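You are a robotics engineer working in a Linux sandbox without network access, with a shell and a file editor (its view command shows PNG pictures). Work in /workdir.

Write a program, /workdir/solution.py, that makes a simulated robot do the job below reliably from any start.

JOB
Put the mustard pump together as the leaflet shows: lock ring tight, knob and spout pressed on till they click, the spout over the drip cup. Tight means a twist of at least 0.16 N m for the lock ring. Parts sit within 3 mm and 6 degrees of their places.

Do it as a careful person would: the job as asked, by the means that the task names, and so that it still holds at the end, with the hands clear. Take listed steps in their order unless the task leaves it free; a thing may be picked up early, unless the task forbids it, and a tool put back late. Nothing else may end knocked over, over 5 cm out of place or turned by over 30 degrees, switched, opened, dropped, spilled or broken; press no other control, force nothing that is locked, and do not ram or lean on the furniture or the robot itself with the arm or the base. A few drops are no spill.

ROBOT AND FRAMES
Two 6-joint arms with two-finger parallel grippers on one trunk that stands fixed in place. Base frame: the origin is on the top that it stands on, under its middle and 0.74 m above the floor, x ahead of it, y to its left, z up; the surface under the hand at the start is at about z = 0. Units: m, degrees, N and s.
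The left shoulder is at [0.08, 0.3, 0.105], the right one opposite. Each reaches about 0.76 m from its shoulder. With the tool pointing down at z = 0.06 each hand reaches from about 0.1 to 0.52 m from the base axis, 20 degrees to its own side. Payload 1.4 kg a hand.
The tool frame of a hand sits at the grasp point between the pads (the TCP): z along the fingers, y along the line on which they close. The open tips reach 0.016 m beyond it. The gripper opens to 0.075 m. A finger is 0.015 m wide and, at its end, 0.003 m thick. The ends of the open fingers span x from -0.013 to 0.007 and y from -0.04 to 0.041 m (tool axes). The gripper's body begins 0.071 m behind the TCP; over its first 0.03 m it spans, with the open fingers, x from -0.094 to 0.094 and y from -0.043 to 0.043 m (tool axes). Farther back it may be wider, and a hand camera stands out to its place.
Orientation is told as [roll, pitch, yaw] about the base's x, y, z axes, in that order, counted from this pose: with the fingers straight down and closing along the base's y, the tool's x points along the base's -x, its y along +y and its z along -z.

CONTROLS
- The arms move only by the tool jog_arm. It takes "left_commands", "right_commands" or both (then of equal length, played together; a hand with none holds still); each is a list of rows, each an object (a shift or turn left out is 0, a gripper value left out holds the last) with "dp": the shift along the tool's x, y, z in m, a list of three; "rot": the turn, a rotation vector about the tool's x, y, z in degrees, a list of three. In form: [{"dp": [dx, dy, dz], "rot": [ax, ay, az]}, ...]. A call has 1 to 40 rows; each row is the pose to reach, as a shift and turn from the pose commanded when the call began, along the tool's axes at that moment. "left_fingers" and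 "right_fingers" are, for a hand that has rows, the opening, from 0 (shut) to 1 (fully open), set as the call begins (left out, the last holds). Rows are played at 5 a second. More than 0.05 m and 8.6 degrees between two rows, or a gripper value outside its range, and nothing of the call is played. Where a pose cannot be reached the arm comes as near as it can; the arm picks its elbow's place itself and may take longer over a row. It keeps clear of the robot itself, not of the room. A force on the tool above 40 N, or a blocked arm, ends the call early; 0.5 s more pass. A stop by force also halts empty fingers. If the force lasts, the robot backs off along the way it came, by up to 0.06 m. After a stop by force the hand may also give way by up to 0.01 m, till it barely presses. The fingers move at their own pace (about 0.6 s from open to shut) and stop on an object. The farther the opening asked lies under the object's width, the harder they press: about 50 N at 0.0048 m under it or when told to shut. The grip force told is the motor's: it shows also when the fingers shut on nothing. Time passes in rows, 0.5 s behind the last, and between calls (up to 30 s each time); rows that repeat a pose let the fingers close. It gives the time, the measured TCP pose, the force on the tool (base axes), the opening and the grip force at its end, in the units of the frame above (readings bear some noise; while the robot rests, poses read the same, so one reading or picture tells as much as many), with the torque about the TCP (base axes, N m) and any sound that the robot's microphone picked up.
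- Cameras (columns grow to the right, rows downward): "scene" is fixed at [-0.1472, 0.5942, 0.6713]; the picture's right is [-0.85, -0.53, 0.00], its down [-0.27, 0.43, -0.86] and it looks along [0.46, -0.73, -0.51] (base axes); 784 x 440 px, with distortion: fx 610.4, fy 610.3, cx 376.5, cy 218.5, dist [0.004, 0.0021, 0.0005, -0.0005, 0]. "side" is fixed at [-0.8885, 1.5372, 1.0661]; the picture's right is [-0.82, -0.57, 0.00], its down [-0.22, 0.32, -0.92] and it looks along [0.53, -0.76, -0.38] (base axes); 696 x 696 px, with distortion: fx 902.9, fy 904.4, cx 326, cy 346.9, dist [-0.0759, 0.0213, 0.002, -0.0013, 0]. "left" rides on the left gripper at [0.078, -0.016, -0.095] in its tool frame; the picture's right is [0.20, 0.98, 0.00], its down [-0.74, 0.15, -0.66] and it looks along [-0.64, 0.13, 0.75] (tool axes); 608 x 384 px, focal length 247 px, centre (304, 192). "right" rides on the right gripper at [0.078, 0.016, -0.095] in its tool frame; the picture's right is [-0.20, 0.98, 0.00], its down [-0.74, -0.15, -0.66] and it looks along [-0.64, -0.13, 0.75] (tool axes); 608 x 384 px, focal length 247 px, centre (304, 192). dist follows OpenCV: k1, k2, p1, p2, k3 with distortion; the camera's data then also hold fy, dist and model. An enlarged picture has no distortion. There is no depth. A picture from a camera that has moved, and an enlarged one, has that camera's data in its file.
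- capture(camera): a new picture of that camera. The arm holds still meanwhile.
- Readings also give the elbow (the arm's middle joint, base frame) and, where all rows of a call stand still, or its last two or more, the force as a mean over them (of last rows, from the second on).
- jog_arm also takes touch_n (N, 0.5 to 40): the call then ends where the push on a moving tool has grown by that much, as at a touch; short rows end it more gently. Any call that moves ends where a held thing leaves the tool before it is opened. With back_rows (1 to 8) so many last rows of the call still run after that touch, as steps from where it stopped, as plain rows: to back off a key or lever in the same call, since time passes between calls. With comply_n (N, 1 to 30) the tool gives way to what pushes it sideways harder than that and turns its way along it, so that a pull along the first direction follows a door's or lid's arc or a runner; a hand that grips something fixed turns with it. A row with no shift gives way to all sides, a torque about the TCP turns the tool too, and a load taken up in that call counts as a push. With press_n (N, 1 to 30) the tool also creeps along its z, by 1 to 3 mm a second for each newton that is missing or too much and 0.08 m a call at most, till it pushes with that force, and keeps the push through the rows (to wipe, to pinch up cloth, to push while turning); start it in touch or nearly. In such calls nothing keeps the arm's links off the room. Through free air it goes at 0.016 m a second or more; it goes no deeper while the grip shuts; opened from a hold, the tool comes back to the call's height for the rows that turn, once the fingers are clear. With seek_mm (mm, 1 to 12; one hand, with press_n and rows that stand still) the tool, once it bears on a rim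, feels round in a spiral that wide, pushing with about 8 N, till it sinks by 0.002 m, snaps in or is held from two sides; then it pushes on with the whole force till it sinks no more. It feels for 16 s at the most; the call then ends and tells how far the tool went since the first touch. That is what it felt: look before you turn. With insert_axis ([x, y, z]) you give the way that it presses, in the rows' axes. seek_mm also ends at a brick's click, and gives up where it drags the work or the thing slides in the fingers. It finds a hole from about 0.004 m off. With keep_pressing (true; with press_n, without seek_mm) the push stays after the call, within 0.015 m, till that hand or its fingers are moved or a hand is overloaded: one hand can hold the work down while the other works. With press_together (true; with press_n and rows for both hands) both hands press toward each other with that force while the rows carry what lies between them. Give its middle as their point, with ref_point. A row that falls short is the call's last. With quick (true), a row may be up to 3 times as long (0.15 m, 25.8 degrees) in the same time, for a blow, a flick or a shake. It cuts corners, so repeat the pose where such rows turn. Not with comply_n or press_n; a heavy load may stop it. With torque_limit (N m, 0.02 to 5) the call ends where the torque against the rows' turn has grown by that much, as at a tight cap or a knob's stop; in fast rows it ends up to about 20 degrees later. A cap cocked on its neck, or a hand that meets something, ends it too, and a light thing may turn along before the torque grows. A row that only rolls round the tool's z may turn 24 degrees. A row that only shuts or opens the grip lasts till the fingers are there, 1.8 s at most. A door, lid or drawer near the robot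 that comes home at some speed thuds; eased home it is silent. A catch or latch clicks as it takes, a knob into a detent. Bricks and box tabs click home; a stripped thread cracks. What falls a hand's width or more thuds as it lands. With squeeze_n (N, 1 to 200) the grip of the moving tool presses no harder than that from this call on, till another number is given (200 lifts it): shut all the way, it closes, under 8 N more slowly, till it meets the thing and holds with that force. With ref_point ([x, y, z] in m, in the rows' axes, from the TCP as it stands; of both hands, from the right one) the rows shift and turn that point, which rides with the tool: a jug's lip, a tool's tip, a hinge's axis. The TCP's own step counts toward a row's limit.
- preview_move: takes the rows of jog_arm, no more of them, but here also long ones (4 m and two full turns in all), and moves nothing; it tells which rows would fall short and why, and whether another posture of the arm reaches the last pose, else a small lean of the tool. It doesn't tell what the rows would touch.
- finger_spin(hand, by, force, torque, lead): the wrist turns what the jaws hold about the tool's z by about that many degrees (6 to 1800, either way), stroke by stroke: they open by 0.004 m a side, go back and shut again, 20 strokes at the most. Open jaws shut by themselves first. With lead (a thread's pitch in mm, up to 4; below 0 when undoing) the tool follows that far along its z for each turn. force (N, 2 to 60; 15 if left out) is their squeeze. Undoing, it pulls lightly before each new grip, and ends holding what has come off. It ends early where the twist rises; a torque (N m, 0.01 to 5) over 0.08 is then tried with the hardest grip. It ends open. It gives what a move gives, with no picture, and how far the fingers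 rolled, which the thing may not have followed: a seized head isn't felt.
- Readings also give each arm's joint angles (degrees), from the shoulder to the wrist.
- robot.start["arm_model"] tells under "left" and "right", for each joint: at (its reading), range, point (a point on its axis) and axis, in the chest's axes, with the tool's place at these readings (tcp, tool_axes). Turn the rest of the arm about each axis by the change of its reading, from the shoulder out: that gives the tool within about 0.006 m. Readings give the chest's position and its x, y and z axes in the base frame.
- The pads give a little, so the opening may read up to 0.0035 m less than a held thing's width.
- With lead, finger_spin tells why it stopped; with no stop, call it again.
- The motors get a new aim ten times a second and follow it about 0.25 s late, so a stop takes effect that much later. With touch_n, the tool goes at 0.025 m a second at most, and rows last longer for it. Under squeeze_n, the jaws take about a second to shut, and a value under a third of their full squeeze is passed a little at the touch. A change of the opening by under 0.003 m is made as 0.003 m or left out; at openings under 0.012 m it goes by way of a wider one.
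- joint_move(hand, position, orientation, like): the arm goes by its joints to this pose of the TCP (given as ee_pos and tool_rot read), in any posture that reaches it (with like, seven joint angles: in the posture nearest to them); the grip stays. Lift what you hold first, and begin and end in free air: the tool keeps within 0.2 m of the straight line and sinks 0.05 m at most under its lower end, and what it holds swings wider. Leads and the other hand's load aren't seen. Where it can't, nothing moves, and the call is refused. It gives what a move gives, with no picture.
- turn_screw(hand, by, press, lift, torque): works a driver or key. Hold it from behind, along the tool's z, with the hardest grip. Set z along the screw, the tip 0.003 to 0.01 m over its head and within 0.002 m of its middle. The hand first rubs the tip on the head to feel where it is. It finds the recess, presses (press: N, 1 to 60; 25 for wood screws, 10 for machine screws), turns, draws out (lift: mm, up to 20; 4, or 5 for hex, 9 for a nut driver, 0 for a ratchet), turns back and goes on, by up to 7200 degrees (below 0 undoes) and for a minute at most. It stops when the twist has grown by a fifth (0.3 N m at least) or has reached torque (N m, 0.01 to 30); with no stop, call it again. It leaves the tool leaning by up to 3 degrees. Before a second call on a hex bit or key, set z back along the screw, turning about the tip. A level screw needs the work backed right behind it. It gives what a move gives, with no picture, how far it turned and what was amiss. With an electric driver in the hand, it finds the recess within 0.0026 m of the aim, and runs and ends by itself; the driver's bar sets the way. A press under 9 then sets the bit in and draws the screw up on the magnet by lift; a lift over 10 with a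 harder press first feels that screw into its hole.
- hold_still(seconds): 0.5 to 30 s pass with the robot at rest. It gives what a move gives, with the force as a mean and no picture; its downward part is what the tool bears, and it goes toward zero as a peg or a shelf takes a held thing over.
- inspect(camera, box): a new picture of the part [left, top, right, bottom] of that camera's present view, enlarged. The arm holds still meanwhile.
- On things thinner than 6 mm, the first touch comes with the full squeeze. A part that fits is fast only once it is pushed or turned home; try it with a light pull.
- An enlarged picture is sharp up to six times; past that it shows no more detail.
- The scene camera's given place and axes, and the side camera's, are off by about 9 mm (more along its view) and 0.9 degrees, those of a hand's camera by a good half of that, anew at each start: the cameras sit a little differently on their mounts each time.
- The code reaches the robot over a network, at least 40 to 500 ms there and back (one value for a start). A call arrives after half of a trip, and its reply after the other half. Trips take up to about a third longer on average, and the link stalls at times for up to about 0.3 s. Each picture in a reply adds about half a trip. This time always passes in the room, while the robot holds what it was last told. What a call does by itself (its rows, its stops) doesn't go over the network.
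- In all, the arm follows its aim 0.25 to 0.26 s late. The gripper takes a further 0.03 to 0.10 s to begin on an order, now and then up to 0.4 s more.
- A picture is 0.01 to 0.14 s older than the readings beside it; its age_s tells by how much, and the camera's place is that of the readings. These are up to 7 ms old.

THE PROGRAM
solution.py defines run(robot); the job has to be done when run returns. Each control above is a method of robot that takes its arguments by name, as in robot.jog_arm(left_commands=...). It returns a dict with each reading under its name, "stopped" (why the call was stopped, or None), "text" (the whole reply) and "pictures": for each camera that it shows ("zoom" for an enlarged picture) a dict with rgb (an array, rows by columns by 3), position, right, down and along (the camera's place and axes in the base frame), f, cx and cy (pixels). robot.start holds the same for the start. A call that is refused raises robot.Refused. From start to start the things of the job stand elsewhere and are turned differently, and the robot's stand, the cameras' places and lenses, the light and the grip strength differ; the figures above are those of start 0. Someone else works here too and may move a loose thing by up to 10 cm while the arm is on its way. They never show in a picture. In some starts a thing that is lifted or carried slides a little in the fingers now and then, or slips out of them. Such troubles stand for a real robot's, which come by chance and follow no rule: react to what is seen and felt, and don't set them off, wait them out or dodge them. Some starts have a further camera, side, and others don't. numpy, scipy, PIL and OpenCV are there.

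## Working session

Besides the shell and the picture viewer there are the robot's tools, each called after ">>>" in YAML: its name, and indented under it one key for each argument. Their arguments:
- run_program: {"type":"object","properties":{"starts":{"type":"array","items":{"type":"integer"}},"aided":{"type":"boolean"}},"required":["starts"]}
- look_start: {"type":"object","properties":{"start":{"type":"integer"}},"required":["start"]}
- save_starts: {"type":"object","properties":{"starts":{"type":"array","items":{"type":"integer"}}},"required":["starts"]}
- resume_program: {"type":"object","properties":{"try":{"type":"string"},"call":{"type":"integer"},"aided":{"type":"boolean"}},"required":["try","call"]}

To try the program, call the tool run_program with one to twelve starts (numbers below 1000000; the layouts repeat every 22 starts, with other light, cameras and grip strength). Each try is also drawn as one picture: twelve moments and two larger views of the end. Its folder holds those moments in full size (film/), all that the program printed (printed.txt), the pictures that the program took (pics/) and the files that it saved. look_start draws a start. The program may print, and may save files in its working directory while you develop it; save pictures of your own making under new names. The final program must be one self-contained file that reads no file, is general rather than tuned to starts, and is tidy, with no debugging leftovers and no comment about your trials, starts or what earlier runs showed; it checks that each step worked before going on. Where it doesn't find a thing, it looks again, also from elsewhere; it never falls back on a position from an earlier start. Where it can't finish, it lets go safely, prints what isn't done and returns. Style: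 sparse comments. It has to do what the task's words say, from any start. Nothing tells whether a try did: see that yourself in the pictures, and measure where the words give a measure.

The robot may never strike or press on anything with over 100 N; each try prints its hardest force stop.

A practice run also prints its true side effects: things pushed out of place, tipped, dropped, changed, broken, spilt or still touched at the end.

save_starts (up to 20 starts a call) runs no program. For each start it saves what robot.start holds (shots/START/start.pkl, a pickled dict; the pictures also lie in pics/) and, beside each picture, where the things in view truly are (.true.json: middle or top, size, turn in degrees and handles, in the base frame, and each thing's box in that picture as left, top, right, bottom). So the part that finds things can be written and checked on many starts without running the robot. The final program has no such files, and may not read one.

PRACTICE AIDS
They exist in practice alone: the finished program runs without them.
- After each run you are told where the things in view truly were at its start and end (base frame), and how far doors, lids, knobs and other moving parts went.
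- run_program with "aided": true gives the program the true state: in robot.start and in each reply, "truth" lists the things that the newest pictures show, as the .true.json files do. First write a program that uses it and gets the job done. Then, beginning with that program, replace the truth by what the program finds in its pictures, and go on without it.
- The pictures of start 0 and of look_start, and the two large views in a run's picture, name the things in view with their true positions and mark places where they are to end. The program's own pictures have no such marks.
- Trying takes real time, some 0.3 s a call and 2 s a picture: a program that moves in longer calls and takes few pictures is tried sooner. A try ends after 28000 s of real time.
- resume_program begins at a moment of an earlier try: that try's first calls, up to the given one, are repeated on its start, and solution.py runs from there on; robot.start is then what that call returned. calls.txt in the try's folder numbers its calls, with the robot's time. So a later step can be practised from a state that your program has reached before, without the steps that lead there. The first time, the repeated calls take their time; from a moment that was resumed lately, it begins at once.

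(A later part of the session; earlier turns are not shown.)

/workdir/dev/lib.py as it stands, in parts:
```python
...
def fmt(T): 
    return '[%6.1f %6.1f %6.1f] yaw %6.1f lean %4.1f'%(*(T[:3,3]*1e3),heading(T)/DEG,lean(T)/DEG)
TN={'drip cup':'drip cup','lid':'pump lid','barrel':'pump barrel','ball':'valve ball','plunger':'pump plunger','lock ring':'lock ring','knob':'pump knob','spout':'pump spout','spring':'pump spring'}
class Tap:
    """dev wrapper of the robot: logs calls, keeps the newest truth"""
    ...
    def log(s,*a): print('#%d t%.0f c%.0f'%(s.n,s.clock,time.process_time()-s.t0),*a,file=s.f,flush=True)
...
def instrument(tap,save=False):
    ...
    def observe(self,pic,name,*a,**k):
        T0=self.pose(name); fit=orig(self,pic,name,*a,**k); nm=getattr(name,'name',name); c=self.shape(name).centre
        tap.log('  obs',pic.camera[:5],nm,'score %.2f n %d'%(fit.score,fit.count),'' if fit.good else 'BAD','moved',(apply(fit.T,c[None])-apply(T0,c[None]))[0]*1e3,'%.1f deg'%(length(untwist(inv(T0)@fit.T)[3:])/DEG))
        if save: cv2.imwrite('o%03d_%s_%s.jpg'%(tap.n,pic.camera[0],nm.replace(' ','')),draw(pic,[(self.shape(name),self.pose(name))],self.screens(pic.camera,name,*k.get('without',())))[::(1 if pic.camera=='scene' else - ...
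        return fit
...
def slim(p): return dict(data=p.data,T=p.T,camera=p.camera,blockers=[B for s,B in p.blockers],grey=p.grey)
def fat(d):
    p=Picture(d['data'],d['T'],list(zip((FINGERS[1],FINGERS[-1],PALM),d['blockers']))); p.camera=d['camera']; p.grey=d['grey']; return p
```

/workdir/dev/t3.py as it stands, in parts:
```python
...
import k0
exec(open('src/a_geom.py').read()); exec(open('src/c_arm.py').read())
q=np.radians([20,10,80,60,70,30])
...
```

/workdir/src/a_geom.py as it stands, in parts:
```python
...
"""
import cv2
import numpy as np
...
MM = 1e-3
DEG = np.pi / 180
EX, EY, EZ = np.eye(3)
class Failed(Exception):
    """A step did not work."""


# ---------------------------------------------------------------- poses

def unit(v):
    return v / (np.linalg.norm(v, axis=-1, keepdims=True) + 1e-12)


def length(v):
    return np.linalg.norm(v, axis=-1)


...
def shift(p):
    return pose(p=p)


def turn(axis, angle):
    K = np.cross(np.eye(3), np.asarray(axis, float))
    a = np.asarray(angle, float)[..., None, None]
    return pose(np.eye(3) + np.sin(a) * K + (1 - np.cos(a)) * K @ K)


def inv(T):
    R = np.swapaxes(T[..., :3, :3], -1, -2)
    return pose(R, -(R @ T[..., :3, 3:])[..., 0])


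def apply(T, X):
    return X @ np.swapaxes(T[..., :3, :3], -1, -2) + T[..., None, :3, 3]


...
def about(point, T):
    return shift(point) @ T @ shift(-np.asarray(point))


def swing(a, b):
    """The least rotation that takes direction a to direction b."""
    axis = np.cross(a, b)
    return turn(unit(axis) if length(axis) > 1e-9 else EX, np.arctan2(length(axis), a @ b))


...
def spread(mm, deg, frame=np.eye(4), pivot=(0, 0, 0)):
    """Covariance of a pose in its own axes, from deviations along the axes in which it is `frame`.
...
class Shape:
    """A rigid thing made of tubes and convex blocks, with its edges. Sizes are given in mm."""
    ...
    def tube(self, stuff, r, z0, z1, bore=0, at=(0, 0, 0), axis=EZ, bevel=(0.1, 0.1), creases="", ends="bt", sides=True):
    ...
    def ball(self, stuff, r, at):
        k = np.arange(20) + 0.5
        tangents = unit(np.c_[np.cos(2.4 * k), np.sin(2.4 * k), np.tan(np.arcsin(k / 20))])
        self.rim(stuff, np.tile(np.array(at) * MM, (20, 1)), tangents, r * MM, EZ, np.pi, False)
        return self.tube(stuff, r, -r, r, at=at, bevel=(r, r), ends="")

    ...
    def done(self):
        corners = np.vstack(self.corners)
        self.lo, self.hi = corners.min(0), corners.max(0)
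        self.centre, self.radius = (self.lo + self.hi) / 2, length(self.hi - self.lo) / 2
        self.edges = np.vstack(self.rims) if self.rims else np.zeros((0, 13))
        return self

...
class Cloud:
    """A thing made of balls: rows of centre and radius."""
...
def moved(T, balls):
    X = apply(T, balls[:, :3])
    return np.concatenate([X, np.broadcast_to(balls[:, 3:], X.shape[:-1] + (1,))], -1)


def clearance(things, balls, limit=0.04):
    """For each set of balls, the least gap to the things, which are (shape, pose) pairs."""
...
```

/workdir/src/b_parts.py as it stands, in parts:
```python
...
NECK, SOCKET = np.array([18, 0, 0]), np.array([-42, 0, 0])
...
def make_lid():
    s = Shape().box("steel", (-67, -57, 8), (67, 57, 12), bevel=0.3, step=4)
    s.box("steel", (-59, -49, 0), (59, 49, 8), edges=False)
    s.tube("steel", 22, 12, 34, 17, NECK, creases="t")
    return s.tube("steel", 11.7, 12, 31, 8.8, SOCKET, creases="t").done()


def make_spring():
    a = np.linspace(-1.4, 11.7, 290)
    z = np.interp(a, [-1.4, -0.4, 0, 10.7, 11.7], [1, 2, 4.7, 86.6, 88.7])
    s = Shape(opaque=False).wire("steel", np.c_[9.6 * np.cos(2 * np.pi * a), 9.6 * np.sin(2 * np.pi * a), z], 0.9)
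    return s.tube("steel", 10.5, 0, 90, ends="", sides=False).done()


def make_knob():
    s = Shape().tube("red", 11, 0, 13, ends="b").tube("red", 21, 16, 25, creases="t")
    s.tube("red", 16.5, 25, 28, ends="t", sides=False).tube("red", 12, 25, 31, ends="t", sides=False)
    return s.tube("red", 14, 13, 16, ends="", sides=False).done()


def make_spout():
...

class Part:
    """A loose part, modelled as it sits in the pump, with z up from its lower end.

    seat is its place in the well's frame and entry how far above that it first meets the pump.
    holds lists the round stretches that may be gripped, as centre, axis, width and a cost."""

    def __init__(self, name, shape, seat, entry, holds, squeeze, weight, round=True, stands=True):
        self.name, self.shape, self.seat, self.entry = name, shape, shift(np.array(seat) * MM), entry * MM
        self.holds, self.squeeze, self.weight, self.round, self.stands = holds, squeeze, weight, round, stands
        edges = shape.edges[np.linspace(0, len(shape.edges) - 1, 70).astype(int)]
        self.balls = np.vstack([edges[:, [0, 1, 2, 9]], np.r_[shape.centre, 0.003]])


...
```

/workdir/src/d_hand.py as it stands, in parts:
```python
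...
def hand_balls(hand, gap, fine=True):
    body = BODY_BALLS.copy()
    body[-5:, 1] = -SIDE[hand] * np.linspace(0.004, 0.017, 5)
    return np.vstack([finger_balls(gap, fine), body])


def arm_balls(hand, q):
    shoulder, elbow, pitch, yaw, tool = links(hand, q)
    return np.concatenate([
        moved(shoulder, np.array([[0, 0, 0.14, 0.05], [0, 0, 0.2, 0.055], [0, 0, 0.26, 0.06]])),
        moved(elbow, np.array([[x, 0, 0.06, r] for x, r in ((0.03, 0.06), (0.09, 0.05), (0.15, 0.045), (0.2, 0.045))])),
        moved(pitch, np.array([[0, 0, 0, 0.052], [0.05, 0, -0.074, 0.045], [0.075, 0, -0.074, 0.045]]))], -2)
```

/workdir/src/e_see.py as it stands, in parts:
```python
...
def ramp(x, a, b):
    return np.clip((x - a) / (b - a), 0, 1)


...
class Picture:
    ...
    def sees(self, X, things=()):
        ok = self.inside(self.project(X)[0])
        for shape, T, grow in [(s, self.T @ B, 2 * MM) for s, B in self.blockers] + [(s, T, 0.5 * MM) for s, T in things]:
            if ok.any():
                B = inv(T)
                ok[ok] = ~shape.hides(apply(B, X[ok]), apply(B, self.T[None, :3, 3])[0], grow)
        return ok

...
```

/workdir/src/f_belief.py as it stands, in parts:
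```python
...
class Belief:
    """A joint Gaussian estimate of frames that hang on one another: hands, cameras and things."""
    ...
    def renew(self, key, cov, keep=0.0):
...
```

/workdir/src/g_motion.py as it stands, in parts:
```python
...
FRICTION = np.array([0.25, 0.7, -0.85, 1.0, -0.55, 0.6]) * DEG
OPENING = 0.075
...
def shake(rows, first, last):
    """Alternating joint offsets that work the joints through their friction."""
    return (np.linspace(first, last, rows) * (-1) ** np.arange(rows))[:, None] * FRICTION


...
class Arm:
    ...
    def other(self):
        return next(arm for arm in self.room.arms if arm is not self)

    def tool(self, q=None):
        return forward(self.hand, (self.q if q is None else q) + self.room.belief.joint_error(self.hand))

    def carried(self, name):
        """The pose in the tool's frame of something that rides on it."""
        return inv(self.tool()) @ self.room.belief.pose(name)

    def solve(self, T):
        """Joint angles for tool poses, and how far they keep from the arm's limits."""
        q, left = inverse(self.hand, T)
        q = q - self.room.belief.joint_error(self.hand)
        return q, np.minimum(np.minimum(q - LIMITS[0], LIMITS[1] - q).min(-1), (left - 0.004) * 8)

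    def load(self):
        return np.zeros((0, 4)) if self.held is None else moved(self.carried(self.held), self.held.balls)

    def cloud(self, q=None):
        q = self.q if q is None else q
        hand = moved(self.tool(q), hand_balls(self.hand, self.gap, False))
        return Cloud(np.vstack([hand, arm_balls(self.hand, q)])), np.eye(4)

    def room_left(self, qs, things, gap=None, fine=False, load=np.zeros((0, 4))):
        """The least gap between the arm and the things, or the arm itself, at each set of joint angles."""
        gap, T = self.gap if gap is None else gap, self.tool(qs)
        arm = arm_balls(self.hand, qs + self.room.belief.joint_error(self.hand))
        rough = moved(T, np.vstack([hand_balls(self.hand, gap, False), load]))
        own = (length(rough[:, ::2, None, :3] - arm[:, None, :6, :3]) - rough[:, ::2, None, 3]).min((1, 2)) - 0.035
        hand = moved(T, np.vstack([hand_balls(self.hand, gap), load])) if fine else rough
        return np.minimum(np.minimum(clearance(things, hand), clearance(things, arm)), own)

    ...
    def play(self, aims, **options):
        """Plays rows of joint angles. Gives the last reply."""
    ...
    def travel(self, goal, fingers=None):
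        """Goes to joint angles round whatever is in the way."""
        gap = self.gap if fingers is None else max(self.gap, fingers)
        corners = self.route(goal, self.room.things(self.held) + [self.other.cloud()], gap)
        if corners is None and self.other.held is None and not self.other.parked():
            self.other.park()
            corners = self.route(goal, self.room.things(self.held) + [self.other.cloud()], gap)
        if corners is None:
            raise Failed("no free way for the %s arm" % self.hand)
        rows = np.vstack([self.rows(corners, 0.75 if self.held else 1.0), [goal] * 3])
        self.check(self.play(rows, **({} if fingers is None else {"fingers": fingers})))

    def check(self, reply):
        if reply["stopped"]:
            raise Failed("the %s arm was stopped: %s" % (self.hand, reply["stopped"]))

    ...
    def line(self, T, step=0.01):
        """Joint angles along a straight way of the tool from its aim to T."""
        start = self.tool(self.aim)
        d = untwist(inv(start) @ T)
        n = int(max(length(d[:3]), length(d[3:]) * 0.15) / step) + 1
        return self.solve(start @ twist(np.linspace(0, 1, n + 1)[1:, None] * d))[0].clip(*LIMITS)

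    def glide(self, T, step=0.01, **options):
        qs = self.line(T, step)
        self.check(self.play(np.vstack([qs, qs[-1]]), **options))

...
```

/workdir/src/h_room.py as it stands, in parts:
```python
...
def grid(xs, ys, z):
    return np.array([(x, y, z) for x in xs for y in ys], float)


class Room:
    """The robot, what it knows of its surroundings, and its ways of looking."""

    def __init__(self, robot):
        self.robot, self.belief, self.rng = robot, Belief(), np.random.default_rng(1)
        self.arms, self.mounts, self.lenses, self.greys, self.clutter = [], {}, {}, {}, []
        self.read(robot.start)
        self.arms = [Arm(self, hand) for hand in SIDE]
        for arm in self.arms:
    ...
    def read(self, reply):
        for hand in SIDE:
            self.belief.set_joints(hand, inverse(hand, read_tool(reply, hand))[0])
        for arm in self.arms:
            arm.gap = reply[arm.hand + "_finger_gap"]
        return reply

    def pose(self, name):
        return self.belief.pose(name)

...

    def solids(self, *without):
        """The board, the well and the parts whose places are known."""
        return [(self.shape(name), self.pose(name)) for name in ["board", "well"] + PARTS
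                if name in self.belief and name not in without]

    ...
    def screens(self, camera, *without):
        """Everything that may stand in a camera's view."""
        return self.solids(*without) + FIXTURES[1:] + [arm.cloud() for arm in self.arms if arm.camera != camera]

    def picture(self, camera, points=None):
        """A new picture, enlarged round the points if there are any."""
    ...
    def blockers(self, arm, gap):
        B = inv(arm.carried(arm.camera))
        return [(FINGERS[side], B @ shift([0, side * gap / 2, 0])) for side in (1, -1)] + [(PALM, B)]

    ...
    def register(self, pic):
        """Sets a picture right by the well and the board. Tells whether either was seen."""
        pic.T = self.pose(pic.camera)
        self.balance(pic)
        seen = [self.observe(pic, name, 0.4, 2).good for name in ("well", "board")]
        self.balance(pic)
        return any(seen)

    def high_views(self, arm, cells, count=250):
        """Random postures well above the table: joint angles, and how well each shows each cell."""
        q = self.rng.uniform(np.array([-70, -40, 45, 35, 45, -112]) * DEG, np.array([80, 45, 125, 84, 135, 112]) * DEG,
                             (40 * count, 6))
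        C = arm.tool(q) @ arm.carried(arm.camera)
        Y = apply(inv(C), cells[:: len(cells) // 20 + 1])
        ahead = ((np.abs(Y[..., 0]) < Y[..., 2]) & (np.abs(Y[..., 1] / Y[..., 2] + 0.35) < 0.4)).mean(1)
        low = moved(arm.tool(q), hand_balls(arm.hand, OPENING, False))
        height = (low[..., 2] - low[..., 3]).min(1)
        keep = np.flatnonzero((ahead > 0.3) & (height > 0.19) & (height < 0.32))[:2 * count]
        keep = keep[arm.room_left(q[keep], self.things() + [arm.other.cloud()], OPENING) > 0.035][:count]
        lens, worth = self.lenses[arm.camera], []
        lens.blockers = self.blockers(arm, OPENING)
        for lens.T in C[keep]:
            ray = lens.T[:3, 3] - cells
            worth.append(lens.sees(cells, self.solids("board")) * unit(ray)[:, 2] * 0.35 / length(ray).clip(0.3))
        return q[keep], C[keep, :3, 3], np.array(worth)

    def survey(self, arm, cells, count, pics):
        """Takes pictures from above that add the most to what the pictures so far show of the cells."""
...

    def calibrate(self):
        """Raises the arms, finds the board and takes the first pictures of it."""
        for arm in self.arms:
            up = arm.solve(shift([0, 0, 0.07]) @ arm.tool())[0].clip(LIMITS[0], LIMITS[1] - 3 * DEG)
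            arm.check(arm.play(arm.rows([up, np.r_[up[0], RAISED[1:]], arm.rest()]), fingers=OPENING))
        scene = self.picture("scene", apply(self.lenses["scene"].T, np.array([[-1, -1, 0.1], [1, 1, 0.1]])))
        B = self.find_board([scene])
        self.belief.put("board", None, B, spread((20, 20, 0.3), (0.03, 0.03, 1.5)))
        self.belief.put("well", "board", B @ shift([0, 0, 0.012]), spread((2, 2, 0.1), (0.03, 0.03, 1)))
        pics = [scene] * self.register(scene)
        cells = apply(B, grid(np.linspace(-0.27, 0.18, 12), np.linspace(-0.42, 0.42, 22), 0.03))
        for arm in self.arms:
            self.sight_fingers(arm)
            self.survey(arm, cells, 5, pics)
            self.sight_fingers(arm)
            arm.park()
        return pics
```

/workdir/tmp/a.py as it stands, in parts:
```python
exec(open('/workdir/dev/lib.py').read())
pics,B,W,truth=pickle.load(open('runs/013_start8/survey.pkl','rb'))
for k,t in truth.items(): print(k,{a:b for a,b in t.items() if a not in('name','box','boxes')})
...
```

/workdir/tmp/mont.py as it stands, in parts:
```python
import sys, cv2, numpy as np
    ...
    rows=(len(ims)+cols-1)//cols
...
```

```bash
cd /workdir; python3 - <<'E'
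import re
s=open('src/b_parts.py').read()
i=s.index('class Part:')
s=s[:i]+'''class Hold:
    """A round stretch of a part that may be gripped. pads are the points of the finger that may bear on it."""

    def __init__(self, centre, width, price=0.0, axis=EZ, pads=((-2, 6), (-1, 11))):
        self.frame, self.width, self.price = shift(np.array(centre) * MM) @ swing(EZ, axis), width * MM, price
        self.pads = np.insert(pads, 1, 0, axis=1) * MM


class Part:
    """A loose part, modelled as it sits in the pump, with z up from its lower end.

    seat is its place in the well's frame, where base takes it; entry is how far above that the two first meet.
    drops are the heights above the seat at which it may be let go, and push is the force that seats it."""

    def __init__(self, name, shape, base, seat, entry, holds, drops=(0,), push=0, squeeze=200, round=True):
        self.name, self.shape, self.base, self.seat = name, shape, base, shift(np.array(seat) * MM)
        self.entry, self.holds, self.drops = entry * MM, holds, np.array(drops) * MM
        self.push, self.squeeze, self.round = push, squeeze, round
        edges = shape.edges[np.linspace(0, len(shape.edges) - 1, 70).astype(int)]
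        self.balls = np.vstack([edges[:, [0, 1, 2, 9]], np.r_[shape.centre, 0.003]])


CUP = Part("drip cup", Shape().tube("white", 21, 0, 31.8, 17.2, creases="tT").done(), "well", (-105, 0, 12), 6,
           [Hold((0, 0, 24), 42), Hold((0, 0, 6), 42, 1)], push=2, squeeze=20)
LID = Part("lid", make_lid(), "well", (0, 0, 122), 8, [Hold(NECK + [0, 0, 27], 44)], push=3, round=False)
BARREL = Part("barrel", Shape().tube("white", 15, 0, 120, bevel=(1.5, 0.1), ends="b")
              .tube("white", 21, 120, 128, 13.7, creases="t").done(), LID, NECK + [0, 0, 36], 120,
              [Hold((0, 0, 124), 42), Hold((0, 0, 100), 30, 0.5), Hold((0, 0, 45), 30, 1)], drops=(3, 6, 10, 32, 38, 46))
BALL = Part("ball", Shape().ball("black", 7, (0, 0, 7)).done(), BARREL, NECK + [0, 0, 42], 122,
            [Hold((0, 0, 7), 14, pads=[(-1, 12)])], drops=(124, 127), squeeze=20)
SPRING = Part("spring", make_spring(), BARREL, NECK + [0, 0, 52], 112, [Hold((0, 0, 76), 21), Hold((0, 0, 30), 21, 1)],
              drops=(48, 54), squeeze=20)
PLUNGER = Part("plunger", Shape().tube("black", 11.1, 0, 24, bevel=(1.8, 0.1), creases="t")
               .tube("steel", 6, 24, 80, bevel=(0.1, 1.6), ends="t").done(), BARREL, NECK + [0, 0, 140], 24,
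               [Hold((0, 0, 58), 12), Hold((0, 0, 12), 22.2)], drops=(2,))
RING = Part("lock ring", Shape().tube("black", 28, 0, 23, 6.4, creases="tT").done(), PLUNGER, NECK + [0, 0, 144], 76,
            [Hold((0, 0, 15), 56), Hold((0, 0, 5), 56, 1)], push=3)
KNOB = Part("knob", make_knob(), PLUNGER, NECK + [0, 0, 205], 15, [Hold((0, 0, 20.5), 42), Hold((0, 0, 6), 22, 1)], push=3)
SPOUT = Part("spout", make_spout(), LID, SOCKET + [0, 0, 138], 15,
             [Hold((0, 0, 44), 12.8), Hold((-33, 0, 70.3), 12.8, 2, EX)], push=3, round=False)
PARTS = [CUP, LID, BARREL, BALL, SPRING, PLUNGER, RING, KNOB, SPOUT]
'''
open('src/b_parts.py','w').write(s)

s=open('src/h_room.py').read()
s=s.replace('''worth.append(lens.sees(cells, self.solids("board")) * unit(ray)[:, 2] * 0.35 / length(ray).clip(0.3))''',
'''worth.append(lens.sees(cells, self.solids("board")) * (unit(ray)[:, 2] * 0.35 / length(ray).clip(0.3)) ** 2)''')
s=s.replace('''    def calibrate(self):''','''    def post(self, arm, points, avoid=(), beside=(), without=(), height=(10, 60)):
        """Brings an arm to where its camera sees the points well, and across the views from beside."""
        middle, n, rng = points.mean(0), 5000, self.rng
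        rays = (turn(EZ, rng.uniform(-np.pi, np.pi, n)) @ turn(EY, np.pi / 2 + rng.uniform(*height, n) * DEG)
                @ turn(EZ, rng.uniform(-np.pi, np.pi, n)))
        C = shift(middle) @ rays @ shift(-np.outer(rng.uniform(0.2, 0.33, n), EZ)) @ turn(EX, -15 * DEG)
        q, margin = arm.solve(C @ inv(arm.carried(arm.camera)))
        q = np.vstack([arm.q, q[margin > 5 * DEG][:500]])
        q = q[arm.room_left(q, self.things() + [arm.other.cloud(), *avoid], OPENING) > 0.028][:150]
        lens, screens, worth = self.lenses[arm.camera], self.screens(arm.camera, *without) + list(avoid), []
        lens.blockers = self.blockers(arm, OPENING)
        for lens.T in arm.tool(q) @ arm.carried(arm.camera):
            ray = lens.T[:3, 3] - middle
            across = [length(np.cross(unit(ray[:2]).tolist() + [0], unit((eye - middle) * [1, 1, 0]))) for eye in beside]
            worth.append(lens.sees(points, screens).mean() * (0.5 + 0.5 * min(across, default=1)) - 0.5 * length(ray))
        for k in np.argsort(0.06 * np.abs(q - arm.q).max(1) - worth - 0.06 * (q == arm.q).all(1))[:3]:
            try:
                return arm.travel(q[k], OPENING)
            except NoWay:
                pass

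    def around(self, name, T=None, margin=0.012):
        """The corners of a box round a thing."""
        shape = self.shape(name)
        lo, hi = shape.lo - margin, shape.hi + margin
        corners = np.vstack([grid((lo[0], hi[0]), (lo[1], hi[1]), z) for z in (lo[2], hi[2])])
        return apply(self.pose(name) if T is None else T, corners)

    def calibrate(self):''')
open('src/h_room.py','w').write(s)

s=open('src/a_geom.py').read()
s=s.replace('''    """A step did not work."""
''','''    """A step did not work."""


class NoWay(Failed):
    """An arm has no free way; nothing has moved."""
''')
open('src/a_geom.py','w').write(s)

s=open('src/g_motion.py').read()
s=s.replace('''        gap = self.gap if fingers is None else max(self.gap, fingers)
''','''        gap = self.gap if fingers is None else max(self.gap, fingers)
        if np.abs(goal - self.q).max() < 0.5 * DEG and abs(self.gap - (fingers or self.gap)) < 3 * MM:
            return
''')
s=s.replace('raise Failed("no free way','raise NoWay("no free way')
s=s.replace('''        self.check(self.play(rows, **({} if fingers is None else {"fingers": fingers})))
''','''        self.check(self.play(rows, **({} if fingers is None else {"fingers": fingers})))
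        self.aim = self.aim.clip(self.q - np.abs(FRICTION), self.q + np.abs(FRICTION))
''')
open('src/g_motion.py','w').write(s)
E
cat > src/j_plan.py <<'E'


# ---------------------------------------------------------------- choosing grips

SPINS = turn(EZ, np.arange(0, 360, 10) * DEG)
TILTS = turn(EY, np.arange(-180, 180, 7.5) * DEG)
APPROACH = 0.05


def raised(T, height):
    return shift(np.multiply.outer(height, EZ)) @ T


def drawn_back(T, distance):
    return T @ shift(-np.multiply.outer(distance, EZ))


def open_gap(hold):
    return min(hold.width + 0.022, OPENING)


def loose_gap(hold):
    return min(hold.width + 0.012, OPENING)


@cache
def grips(part, hold):
    """The tool's poses in the part's frame, by kind and spin, and what each costs."""
    kinds = np.vstack([TILTS @ DOWN @ shift(-pad) for pad in hold.pads])
    G = hold.frame @ SPINS @ kinds[:, None]
    tried = (G[:, :1] if part.round else G).reshape(-1, 4, 4)
    itself, rough = [(part.shape, np.eye(4))], hand_balls("left", open_gap(hold), False)
    free = clearance(itself, moved(tried, hand_balls("left", hold.width + 4 * MM)), 0.001) > 0
    for back in (0.015, 0.03, APPROACH):
        free[free] = clearance(itself, moved(drawn_back(tried[free], back), hand_balls("left", open_gap(hold))), 0.003) > 0.002
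    price = hold.price + 0.4 * (np.arange(len(kinds)) // len(TILTS))
    cost = np.where(free.reshape(len(kinds), -1), price[:, None], np.inf) * np.ones(len(SPINS))
    useful = np.isfinite(cost).any(1)
    return G[useful], cost[useful]


def effort(arm, ways, gap, things, least=0.0, nearest=1):
    """The cost of each row of tool poses: infinite unless all can be taken. Only the nearest ones may be tight."""
    cost = np.full(len(ways), np.inf)
    q, margin = arm.solve(ways)
    ok, room = np.flatnonzero(margin.min(1) > 3 * DEG), np.full(len(ways), np.inf)
    for k in range(ways.shape[1]):
        if len(ok):
            left = arm.room_left(q[ok, k], things, gap, fine=True) - (k >= nearest) * 0.003
            room[ok] = np.minimum(room[ok], left)
            ok = ok[left > least]
    cost[ok] = (2 * ramp(margin[ok].min(1), 12 * DEG, 3 * DEG) + 1.5 * ramp(room[ok], 0.007, 0)
                + 0.8 * np.abs(q[ok, 0, 4] - np.pi / 2) + 0.3 * np.abs(q[ok, 0, 5]))
    return cost


class Planner:
    def __init__(self, room):
        self.room = room

    def goal(self, part):
        """Where a part belongs, going by the thing that takes it."""
        seat = self.room.pose("well") @ part.seat
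        if part.base == "well":
            return seat
        mouth = part.seat[None, :3, 3] + part.entry * EZ
        offset = apply(self.room.pose(part.base) @ inv(part.base.seat), mouth) - apply(self.room.pose("well"), mouth)
        return shift(offset[0]) @ seat

    def placing(self, arm, part, hold, G):
        """The cost of setting the part in with each grip, and the height at which to let go."""
        tools, things = self.goal(part) @ G, self.room.things(part)
        cost, drops = np.full(len(G), np.inf), np.zeros(len(G))
        for drop in part.drops:
            k = np.flatnonzero(np.isinf(cost))
            low = raised(tools[k], drop)
            ways = np.stack([low, drawn_back(low, APPROACH / 2), drawn_back(low, APPROACH),
                             raised(tools[k], max(part.entry, drop) + 0.015)], 1)
            cost[k], drops[k] = effort(arm, ways, loose_gap(hold), things, 0.001) + 30 * (drop - part.drops[0]), drop
        return cost + 1.5 * np.arccos(-tools[:, 2, 2].clip(-1, 1)), drops

    def placing_costs(self, arm, part, hold):
        G, price = grips(part, hold)
        cost, ok = np.full(price.shape, np.inf), np.isfinite(price)
        cost[ok] = self.placing(arm, part, hold, G[ok])[0]
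        return cost.min(1, keepdims=True) * np.ones(len(SPINS)) if part.round else cost

    def picking(self, arm, part, hold, G):
        tools = self.room.pose(part) @ G
        ways = np.stack([tools, drawn_back(tools, APPROACH / 2), drawn_back(tools, APPROACH), raised(tools, 0.035)], 1)
        return effort(arm, ways, open_gap(hold), self.room.things(part), -0.0005)

    def picking_costs(self, arm, part, hold):
        G, price = grips(part, hold)
        cost, ok = price.copy(), np.isfinite(price)
        cost[ok] += self.picking(arm, part, hold, G[ok])
        return cost

    def first_grip(self, part):
        """The arm, hold and grip with which to pick a part up."""
        options = []
        for arm in self.room.arms:
            for hold in part.holds:
                cost = self.picking_costs(arm, part, hold)
                if np.isfinite(cost).any():
                    cost = cost + self.placing_costs(arm, part, hold)
                    options.append((cost.min(), arm, hold, grips(part, hold)[0].reshape(-1, 4, 4)[cost.argmin()]))
        best = min(options, key=lambda option: option[0], default=(np.inf,))
        if np.isinf(best[0]):
            raise Failed("no grip for the " + part.name)
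        return best
E
sed -i 's/^import cv2$/from functools import cache\n\nimport cv2/' src/a_geom.py
cat > tmp/b.py <<'E'
exec(open('/workdir/dev/lib.py').read())
class Fake:
    def __init__(s,n): s.start=pickle.load(open('shots/%d/start.pkl'%n,'rb'))
def truth_pose(part,t):
    c=np.array(t['centre']); R=turn(EZ,(t['yaw']+90)*DEG)
    return shift(c)@R@shift(-part.shape.centre)
pics,B,W,truth=pickle.load(open('runs/013_start8/survey.pkl','rb'))
room=Room(Fake(8)); b=room.belief; b.put('board',None,shift([.375,-.205,0]),spread(1,1)); b.put('well','board',shift([.375,-.205,.012]),spread(1,1))
for p in PARTS: b.put(p,'board',truth_pose(p,truth[TN[p.name]]),spread(1,1))
pl=Planner(room)
for p in PARTS:
    t0=time.time()
    try:
        c,arm,hold,G=pl.first_grip(p); T=room.pose(p)@G
        GG=(SPINS@G if p.round else G[None]); cc,dd=pl.placing(arm,p,hold,GG); k=cc.argmin()
        print(p.name,'%.2f'%c,arm.hand,hold.frame[:3,3]*1e3,'tilt %.0f'%(np.arccos(-G[2,2])/DEG),'pad',(inv(G)@hold.frame)[:3,3]*1e3,arm.solve(T)[0]/DEG,'goal',arm.solve(pl.goal(p)@GG[k])[0]/DEG,'drop',dd[k],'%.1fs'%(time.time()-t0))
    except Failed as e: print(e)
    b.put(p,'well',room.pose('well')@p.seat,spread(1,1))
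E
python3 tmp/b.py
```

```text
drip cup 4.84 right [ 0.  0. 24.] tilt 15 pad [-1. -0. 11.] [-5.25 41.14 70.3  69.96 75.06 84.57] goal [ 46.58 -11.28 133.98  56.38 104.97 -93.54] drop 0.0 0.8s
lid 3.49 right [18.  0. 27.] tilt 45 pad [-2.  0.  6.] [  55.96   54.9    60.85   56.28  134.44 -101.3 ] goal [ -9.55   0.74 112.86  56.12  45.94 104.61] drop 0.0 1.0s
barrel 1.86 right [  0.   0. 124.] tilt 45 pad [-2.  0.  6.] [ 50.13 -26.47 130.55  31.07  85.85  -4.16] goal [ 14.45 -15.24 115.32  35.05  86.08  -3.93] drop 0.003 1.6s
ball 2.19 right [0. 0. 7.] tilt 30 pad [-1. -0. 12.] [ -0.72 -26.08 146.27  31.23  99.5   16.86] goal [ 15.21  -1.14 120.53  30.69  87.6   -4.15] drop 0.124 0.4s
spring 2.04 right [ 0.  0. 76.] tilt 38 pad [-2.  0.  6.] [ 38.65   5.47 111.18  29.4  106.97  23.43] goal [ 14.86  -9.18 114.    37.8   86.88  -4.08] drop 0.054 0.9s
plunger 0.90 right [ 0.  0. 58.] tilt 30 pad [-2.  0.  6.] [-11.52  22.18  91.9   36.04  87.24  -4.78] goal [15.24 -0.21 86.6  63.69 87.62 -4.12] drop 0.002 0.8s
lock ring 1.85 right [ 0.  0. 15.] tilt 38 pad [-1. -0. 11.] [-13.93 -41.73 155.94  32.76 108.86  26.43] goal [ 14.82  -9.26 105.96  45.91  86.85  -4.11] drop 0.0 1.1s
knob 1.05 right [ 0.   0.  20.5] tilt 38 pad [-2.  0.  6.] [-22.37  16.24 112.01  14.25  89.78  -0.29] goal [14.86 -5.5  88.19 59.92 86.88 -4.08] drop 0.0 0.4s
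spout 2.04 right [ 0.  0. 44.] tilt 38 pad [-1.  0. 11.] [-26.83   0.19 131.06  11.84  82.83  -9.43] goal [ 25.49 -18.71 107.18  56.83 105.19  20.72] drop 0.0 1.2s
```

```bash
cd /workdir; python3 - <<'E'
s=open('src/g_motion.py').read()
s=s.replace('''    def room_left(self''','''    def solids(self, T=None, gap=None):
        """The hand's exact shape at a tool pose; where none is given, as it is now and with the arm."""
        arm = [] if T is not None else [(Cloud(arm_balls(self.hand, self.q)), np.eye(4))]
        T, gap = self.tool() if T is None else T, self.gap if gap is None else gap
        body = Cloud(hand_balls(self.hand, gap)[-len(BODY_BALLS):])
        return [(FINGERS[side], T @ shift([0, side * gap / 2, 0])) for side in (1, -1)] + [(body, T)] + arm

    def room_left(self''')
i=s.index('    def glide(')
s=s[:i]+'''    def glide(self, T, step=0.01, dither=0.0, **options):
        qs = self.line(T, step)
        qs = np.vstack([qs, qs[-1], qs[-1]] if dither else qs)
        self.check(self.play(np.vstack([qs + shake(len(qs), dither, dither), qs[-1]]), **options))

    def settle(self, T, within=1.2 * MM, tries=3, step=0.008, point=np.zeros(3)):
        """Brings the tool to rest at T. Gives how far a point of it is off."""
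        for _ in range(tries):
            qs = self.line(T, step)
            self.check(self.play(np.vstack([qs, qs[-1] + shake(10, 2.3, 0.8), qs[-1]])))
            self.aim = self.aim + 0.6 * (self.q - self.aim)
            off = length((self.tool() - T)[:3] @ np.r_[point, 1])
            if off < within:
                break
        return off

    def grip(self, gap, squeeze=200):
        self.check(self.play([self.aim] * 5, fingers=gap, squeeze_n=squeeze))
'''
open('src/g_motion.py','w').write(s)
s=open('src/h_room.py').read()
s=s.replace('''[arm.cloud() for arm in self.arms if arm.camera != camera]''','''[s for arm in self.arms if arm.camera != camera for s in arm.solids()]''')
s=s.replace('''    def solids(self, *without):''','''    def hang(self, part, parent, T, mm, deg, axes=np.eye(4), anew=True):
        """Sets where a part is and on what, with the doubt along the given axes."""
        cov = spread(mm, deg, inv(axes) @ T, part.shape.centre)
        cov = cov if part in (LID, SPRING, SPOUT) else spinless(cov, part)
        if anew:
            self.belief.put(part, parent, T, cov)
        else:
            self.belief.renew(part, cov, 1.0)

    def loosen(self, part, mm, deg, axes=np.eye(4)):
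        self.hang(part, None, self.pose(part), mm, deg, axes, anew=False)

    def loosen_well(self, mm=2.0, deg=1.5):
        self.belief.renew("well", spread((mm, mm, 0), (0, 0, deg)), 1.0)

    def solids(self, *without):''')
s=s.replace('''class Room:''','''def spinless(cov, part):
    """Takes from a covariance the turns that leave a round part as it is."""
    A = np.eye(6)
    for k in (3, 4, 5) if part is BALL else (5,):
        A[:, k] = np.r_[np.cross(np.eye(3)[k - 3], part.shape.centre), 0, 0, 0]
    return A @ cov @ A.T + 1e-10 * np.eye(6)


class Room:''')
open('src/h_room.py','w').write(s)
E
cat > src/k_job.py <<'E'


# ---------------------------------------------------------------- the job

class Job:
    def __init__(self, robot):
        self.room = Room(robot)
        self.plan, self.seated = Planner(self.room), []

    def gauge(self, cameras, part, bases=(), points=None):
        """Measures a part, and what it is to meet, with each camera. Gives in how many it was seen."""
        room, seen = self.room, 0
        for camera in cameras:
            pic = room.picture(camera, room.around(part) if points is None else points)
            for name in bases:
                room.observe(pic, name)
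            seen += room.observe(pic, part).good
        return seen

    def grasp(self, arm, part, hold, G):
        room = self.room
        arm.travel(arm.solve(drawn_back(room.pose(part) @ G, APPROACH))[0], open_gap(hold))
        room.register(room.picture(arm.camera))
        room.loosen(part, (2, 2, 0.3), (0.5, 0.5, 2))
        if not self.gauge([arm.camera], part):
            raise Failed("the %s is not where it was" % part.name)
        self.gauge(["scene"], part)
        arm.settle(drawn_back(room.pose(part) @ G, 0.025), tries=1)
        self.gauge([arm.camera], part)
        for _ in range(3):
            arm.settle(room.pose(part) @ G, step=0.005, tries=2)
            self.gauge([arm.camera], part)
            if length((arm.tool() - room.pose(part) @ G)[:3, 3]) < (1.3 if part is BALL else 2) * MM:
                break
        arm.grip(0, part.squeeze)
        if not -4 * MM < arm.gap - hold.width < 1.5 * MM:
            raise Failed("the grip missed the " + part.name)
        H = arm.carried(part)
        centre, axis = (H @ hold.frame)[:3, 3], (H @ hold.frame)[:3, 2]
        H = shift(-centre[1] * EY) @ about(centre, swing(axis, unit(axis * [1, 0, 1]))) @ H
        room.hang(part, arm.hand, arm.tool() @ H, (1.5, 0.5, 1.5), (1, 2, 1), arm.tool())
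        arm.held, arm.hold = part, hold

    def pick(self, part):
        cost, arm, hold, G = self.plan.first_grip(part)
        self.grasp(arm, part, hold, G)
        arm.glide(raised(arm.tool(), 0.045), 0.004, dither=1.2)
        self.gauge([arm.camera], part)
        return arm

    def bases(self, part):
        return ["well"] + [base for base in (LID, BARREL, PLUNGER) if base in self.seated]

    def site(self, part, top):
        """The corners of a box round where a part goes in."""
        goal = self.plan.goal(part)
        mouth = goal[:3, 3] + part.entry * EZ
        return np.vstack([self.room.around(part, raised(goal, top)), mouth + grid((-0.04, 0.04), (-0.04, 0.04), -0.035)])

    def misfit(self, part, T):
        """How far a part is from T sideways, at its worst corner, and how far above it."""
        d = self.room.around(part, margin=0) - self.room.around(part, T, 0)
        return (length(d[:, :2]) * np.repeat([1, 0.5], 4)).max(), d[:, 2].mean()

    def place(self, arm, part):
        room, watcher = self.room, arm.other
        spins = SPINS if part.round else SPINS[:1]
        cost, drops = self.plan.placing(arm, part, arm.hold, spins @ inv(arm.carried(part)))
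        if np.isinf(cost.min()):
            raise Failed("the %s can't be set in as it is held" % part.name)
        spin, drop = spins[cost.argmin()], drops[cost.argmin()]
        hover = max(part.entry, drop) + 0.006
        goal = lambda: self.plan.goal(part) @ spin
        tool = lambda height: raised(goal(), height) @ inv(arm.carried(part))
        arm.travel(arm.solve(tool(hover + 0.01))[0])
        sweep = [arm.cloud(arm.solve(T)[0]) for T in (tool(drop), drawn_back(tool(drop), APPROACH))]
        room.post(watcher, self.site(part, hover), sweep, [room.pose(arm.camera)[:3, 3]], PARTS)
        cameras = [arm.camera, watcher.camera, "scene"]
        for attempt in range(3):
            room.loosen(part, (1.5, 0.2, 1.5), (0.5, 2, 0.5), arm.tool())
            room.loosen_well(0.5 + attempt, 0.5 + attempt)
            self.gauge(cameras, part, self.bases(part), self.site(part, hover + 0.01))
            for _ in range(4):
                arm.settle(tool(hover), 0.7 * MM, point=arm.carried(part)[:3, 3])
                self.gauge(cameras[:2], part, self.bases(part), self.site(part, hover))
                if self.misfit(part, goal())[0] < 1 * MM:
                    break
            if self.lower(arm, part, goal, tool, drop):
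                return cameras
            arm.glide(tool(hover + 0.005), 0.004, dither=1.2)
        raise Failed("the %s does not go in" % part.name)

    def lower(self, arm, part, goal, tool, end):
        """Lowers a part in stages, feeling round where it catches. Tells whether it got down to end."""
        height = lambda: self.misfit(part, goal())[1]
        beyond = 0.004 * (end == 0)
        level = height()
        while level > end:
            level = level - 0.016 if level - end > 0.02 else end
            arm.glide(tool(level - beyond * (level == end)), 0.002, dither=1.3)
            if height() > level + 0.003:
                a = np.linspace(0, 5 * np.pi, 30)
                r = np.interp(a, [0, 4 * np.pi, 5 * np.pi], [0.001, 0.004, 0])
                T = shift(np.c_[r * np.cos(a), r * np.sin(a), 0 * a]) @ tool(max(level, height() - 0.01) - beyond)
                arm.check(arm.play(arm.solve(T)[0] + shake(30, 1.5, 1.0)))
                if height() > max(level, (T[-1] - tool(0))[2, 3]) + 0.003:
                    return False
        return True

    def release(self, arm):
        part, room = arm.held, self.room
        arm.aim, T = arm.aim, room.pose(part)
        arm.play([arm.q] * 2)
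        arm.grip(loose_gap(arm.hold))
        arm.held = None
        room.hang(part, "well", T, 1.5, 1.5)
        arm.glide(drawn_back(arm.tool(), APPROACH), 0.007)

    def fit(self, part):
        arm = self.pick(part)
        cameras = self.place(arm, part)
        self.release(arm)
        T, goal = self.room.pose(part), self.plan.goal(part)
        self.room.hang(part, "well", raised(T, goal[2, 3] - T[2, 3]), (1, 1, 3), (1.5, 1.5, 1))
        self.room.loosen_well()
        self.gauge(cameras, part, self.bases(part), self.site(part, 0))
        self.seated.append(part)
E
cat >> dev/lib.py <<'E'
import copyreg
def _part(n): return next(p for p in PARTS if p.name==n)
class _P(pickle.Pickler):
    def persistent_id(s,o):
        if isinstance(o,Part): return ('p',o.name)
        if isinstance(o,Hold): return next(('h',p.name,p.holds.index(o)) for p in PARTS if o in p.holds)
        if isinstance(o,Tap): return ('t',)
        if isinstance(o,Picture): return ('pic',slim(o) if hasattr(o,'camera') else dict(data=o.data,T=o.T,camera=None,blockers=[],grey=o.grey))
        if isinstance(o,(Job,Room,Arm,Belief,Planner)) : return None
def save(job,name):
    objs=dict(job=job.__dict__.copy(),room=job.room.__dict__.copy(),belief=job.room.belief.__dict__,arms=[a.__dict__.copy() for a in job.room.arms])
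    for k in ('room','plan','finder'): objs['job'].pop(k,None)
    for k in ('belief','arms','robot'): objs['room'].pop(k)
    for a in objs['arms']: a.pop('room')
    objs['n']=job.room.robot.n; objs['truth']=job.room.robot.truth
    _P(open(name+'.pkl','wb')).dump(objs); job.room.robot.log('SAVED',name)
def load(path,tap):
    class U(pickle.Unpickler):
        def persistent_load(s,i): return _part(i[1]) if i[0]=='p' else _part(i[1]).holds[i[2]] if i[0]=='h' else fat(i[1]) if i[0]=='pic' else tap
    o=U(open(path,'rb')).load(); job=Job.__new__(Job); room=Room.__new__(Room); b=Belief(); b.__dict__.update(o['belief'])
    room.__dict__.update(o['room'],belief=b,robot=tap,arms=[])
    for a in o['arms']: arm=Arm.__new__(Arm); arm.__dict__.update(a,room=room); room.arms.append(arm)
    job.__dict__.update(o['job'],room=room,plan=Planner(room))
    if 'Finder' in globals(): job.finder=Finder(room)
    if tap is not None: tap.n=o['n']; tap.truth=o['truth']
    return job
def wrapm(cls,name,before=None,after=None):
    orig=getattr(cls,name)
    def f(self,*a,**k):
        if before: before(self,*a,**k)
        r=orig(self,*a,**k)
        if after: after(self,r,*a,**k)
        return r
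    setattr(cls,name,f)
def trace(tap):
    L=tap.log
    wrapm(Arm,'settle',after=lambda s,r,T,*a,**k: L(' settle',s.hand[0],(s.tool()-T)[:3,3]*1e3))
    wrapm(Arm,'glide',after=lambda s,r,T,*a,**k: L(' glide',s.hand[0],'z %.1f'%(T[2,3]*1e3),(s.tool()-T)[:3,3]*1e3,'F',tap.last.get(s.hand+'_ft_force')))
    wrapm(Arm,'travel',after=lambda s,r,q,*a,**k: L(' travel',s.hand[0],np.round(q/DEG).astype(int),(s.tool()-s.tool(q))[:3,3]*1e3))
    wrapm(Arm,'grip',after=lambda s,r,*a,**k: L(' grip',s.hand[0],'%.1f'%(s.gap*1e3),tap.last.get(s.hand+'_gripper_force')))
    wrapm(Job,'misfit',after=lambda s,r,p,T: L(' misfit %.1f h %.1f'%(r[0]*1e3,r[1]*1e3),(s.room.pose(p)-T)[:2,3]*1e3))
    wrapm(Job,'fit',before=lambda s,p: L('=====',p.name),after=lambda s,r,p: L('DONE',p.name,'in well',fmt(inv(s.room.pose('well'))@s.room.pose(p)),'truth',[tap.truth[TN[p.name]].get(k) for k in('centre','yaw','tilt','foot_top_z')],[tap.truth['mustard well'][k] for k in('centre','yaw')]))
E
cat > solution.py <<'E'
exec(open('/workdir/dev/lib.py').read())
def run(robot):
    tap=Tap(robot); instrument(tap,True); trace(tap); job=Job(tap); room=job.room
    pics=room.calibrate(); b=room.belief
    pickle.dump(([slim(p) for p in pics],room.pose('board'),room.pose('well'),tap.truth),open('survey.pkl','wb'))
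    off=room.pose('board')[:3,3]-np.r_[tap.truth['blue drying board']['centre'][:2],0]
    for p in PARTS:
        t=tap.truth[TN[p.name]]; T=shift(np.array(t['centre'])+off)@turn(EZ,(t['yaw']+90)*DEG)@shift(-p.shape.centre)
        room.hang(p,'board',T,(2,2,.4),(.3,.3,2))
    try:
        for p in PARTS[:6]:
            save(job,'s_'+p.name.replace(' ','')); job.fit(p)
        save(job,'s_ring')
    except Failed as e: print('FAILED',e); tap.log('FAILED',e)
E
python3 -c "exec(open('/workdir/dev/lib.py').read())"
```

```text
(no output)
```

>>> run_program:
  starts: [8]
  aided: true

```text
start 8: the program ran to its end; ended at 67 s after 29 calls; force stops 0; side effects: none; picture: runs/014_start8/film.png
truly, at the start (base frame, m): drip cup middle [0.5, -0.253, 0.028], turned 50.0 degrees; pump lid middle [0.474, 0.06, 0.029], turned 174.0 degrees; pump barrel middle [0.244, -0.065, 0.076], turned -144.0 degrees; valve ball middle [0.29, -0.32, 0.03], turned 90.0 degrees; pump spring middle [0.39, -0.08, 0.057], turned -90.0 degrees; pump plunger middle [0.506, -0.386, 0.052], turned 144.0 degrees; lock ring middle [0.24, -0.385, 0.024], turned 164.0 degrees; pump knob middle [0.467, -0.467, 0.028], turned -142.0 degrees; pump spout middle [0.361, -0.442, 0.021], turned -105.0 degrees; red napkin middle [0.481, 0.276, 0.018], its own corners [[0.499, 0.269, 0.008], [0.533, 0.195, 0.01], [0.459, 0.161, 0.001], [0.379, 0.378, 0.001]], 33% lying open; blue peg tin middle [0.27, 0.34, 0.015], turned -90.0 degrees; clothes peg middle [0.26, 0.245, 0.006], turned -90.0 degrees; mustard well middle [0.34, -0.207, 0.077], turned -89.0 degrees; blue drying board middle [0.375, -0.205, 0.019], turned -90.0 degrees; green fry carton middle [0.37,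 0.54, 0.012], turned -90.0 degrees; yellow t-shirt middle [0.341, -0.682, 0.032], its own corners (two of the hem, then the upper outer ends) [[0.345, -0.761, 0.001], [0.337, -0.689, 0.001], [0.439, -0.633, 0.001], [0.264, -0.737, 0.001]], the middle of its top edge [0.363, -0.598, 0.005], 21% lying open
truly, at the end (base frame, m): drip cup middle [0.5, -0.253, 0.028], turned 50.0 degrees; pump lid middle [0.474, 0.06, 0.029], turned 174.0 degrees; pump barrel middle [0.244, -0.065, 0.076], turned -144.0 degrees; valve ball middle [0.29, -0.32, 0.03], turned 90.0 degrees; pump spring middle [0.39, -0.08, 0.057], turned -90.0 degrees; pump plunger middle [0.506, -0.386, 0.052], turned 144.0 degrees; lock ring middle [0.24, -0.385, 0.024], turned 164.0 degrees; pump knob middle [0.467, -0.467, 0.028], turned -142.0 degrees; pump spout middle [0.361, -0.442, 0.021], turned -105.0 degrees; red fry carton middle [0.21, 0.54, 0.012], turned -90.0 degrees; green fry carton middle [0.37, 0.54, 0.012], turned -90.0 degrees; blue peg tin middle [0.27, 0.34, 0.015], turned -90.0 degrees; pizza box lid flap middle [0.285, 0.625, 0.002], turned to 0.0 degrees (shut 90.0, open 0.0); yellow t-shirt middle [0.341, -0.682, 0.032], its own corners (two of the hem, then the upper outer ends) [[0.345, -0.761, 0.001], [0.337, -0.689, 0.001], [0.439, -0.633, 0.001], [0.264, -0.737, 0.001]], the middle of its top edge [0.363, -0.598, 0.005], 21% lying open; mustard well middle [0.34, -0.207, 0.077], turned -89.0 degrees; clothes peg middle [0.26, 0.245, 0.006], turned -90.0 degrees
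truly, parts that move: pizza box lid flap turns from 90 (shut) to 0 (open) degrees: 0 at the start, 0 to 0 on the way, 0 at the end
FAILED no grip for the drip cup
```

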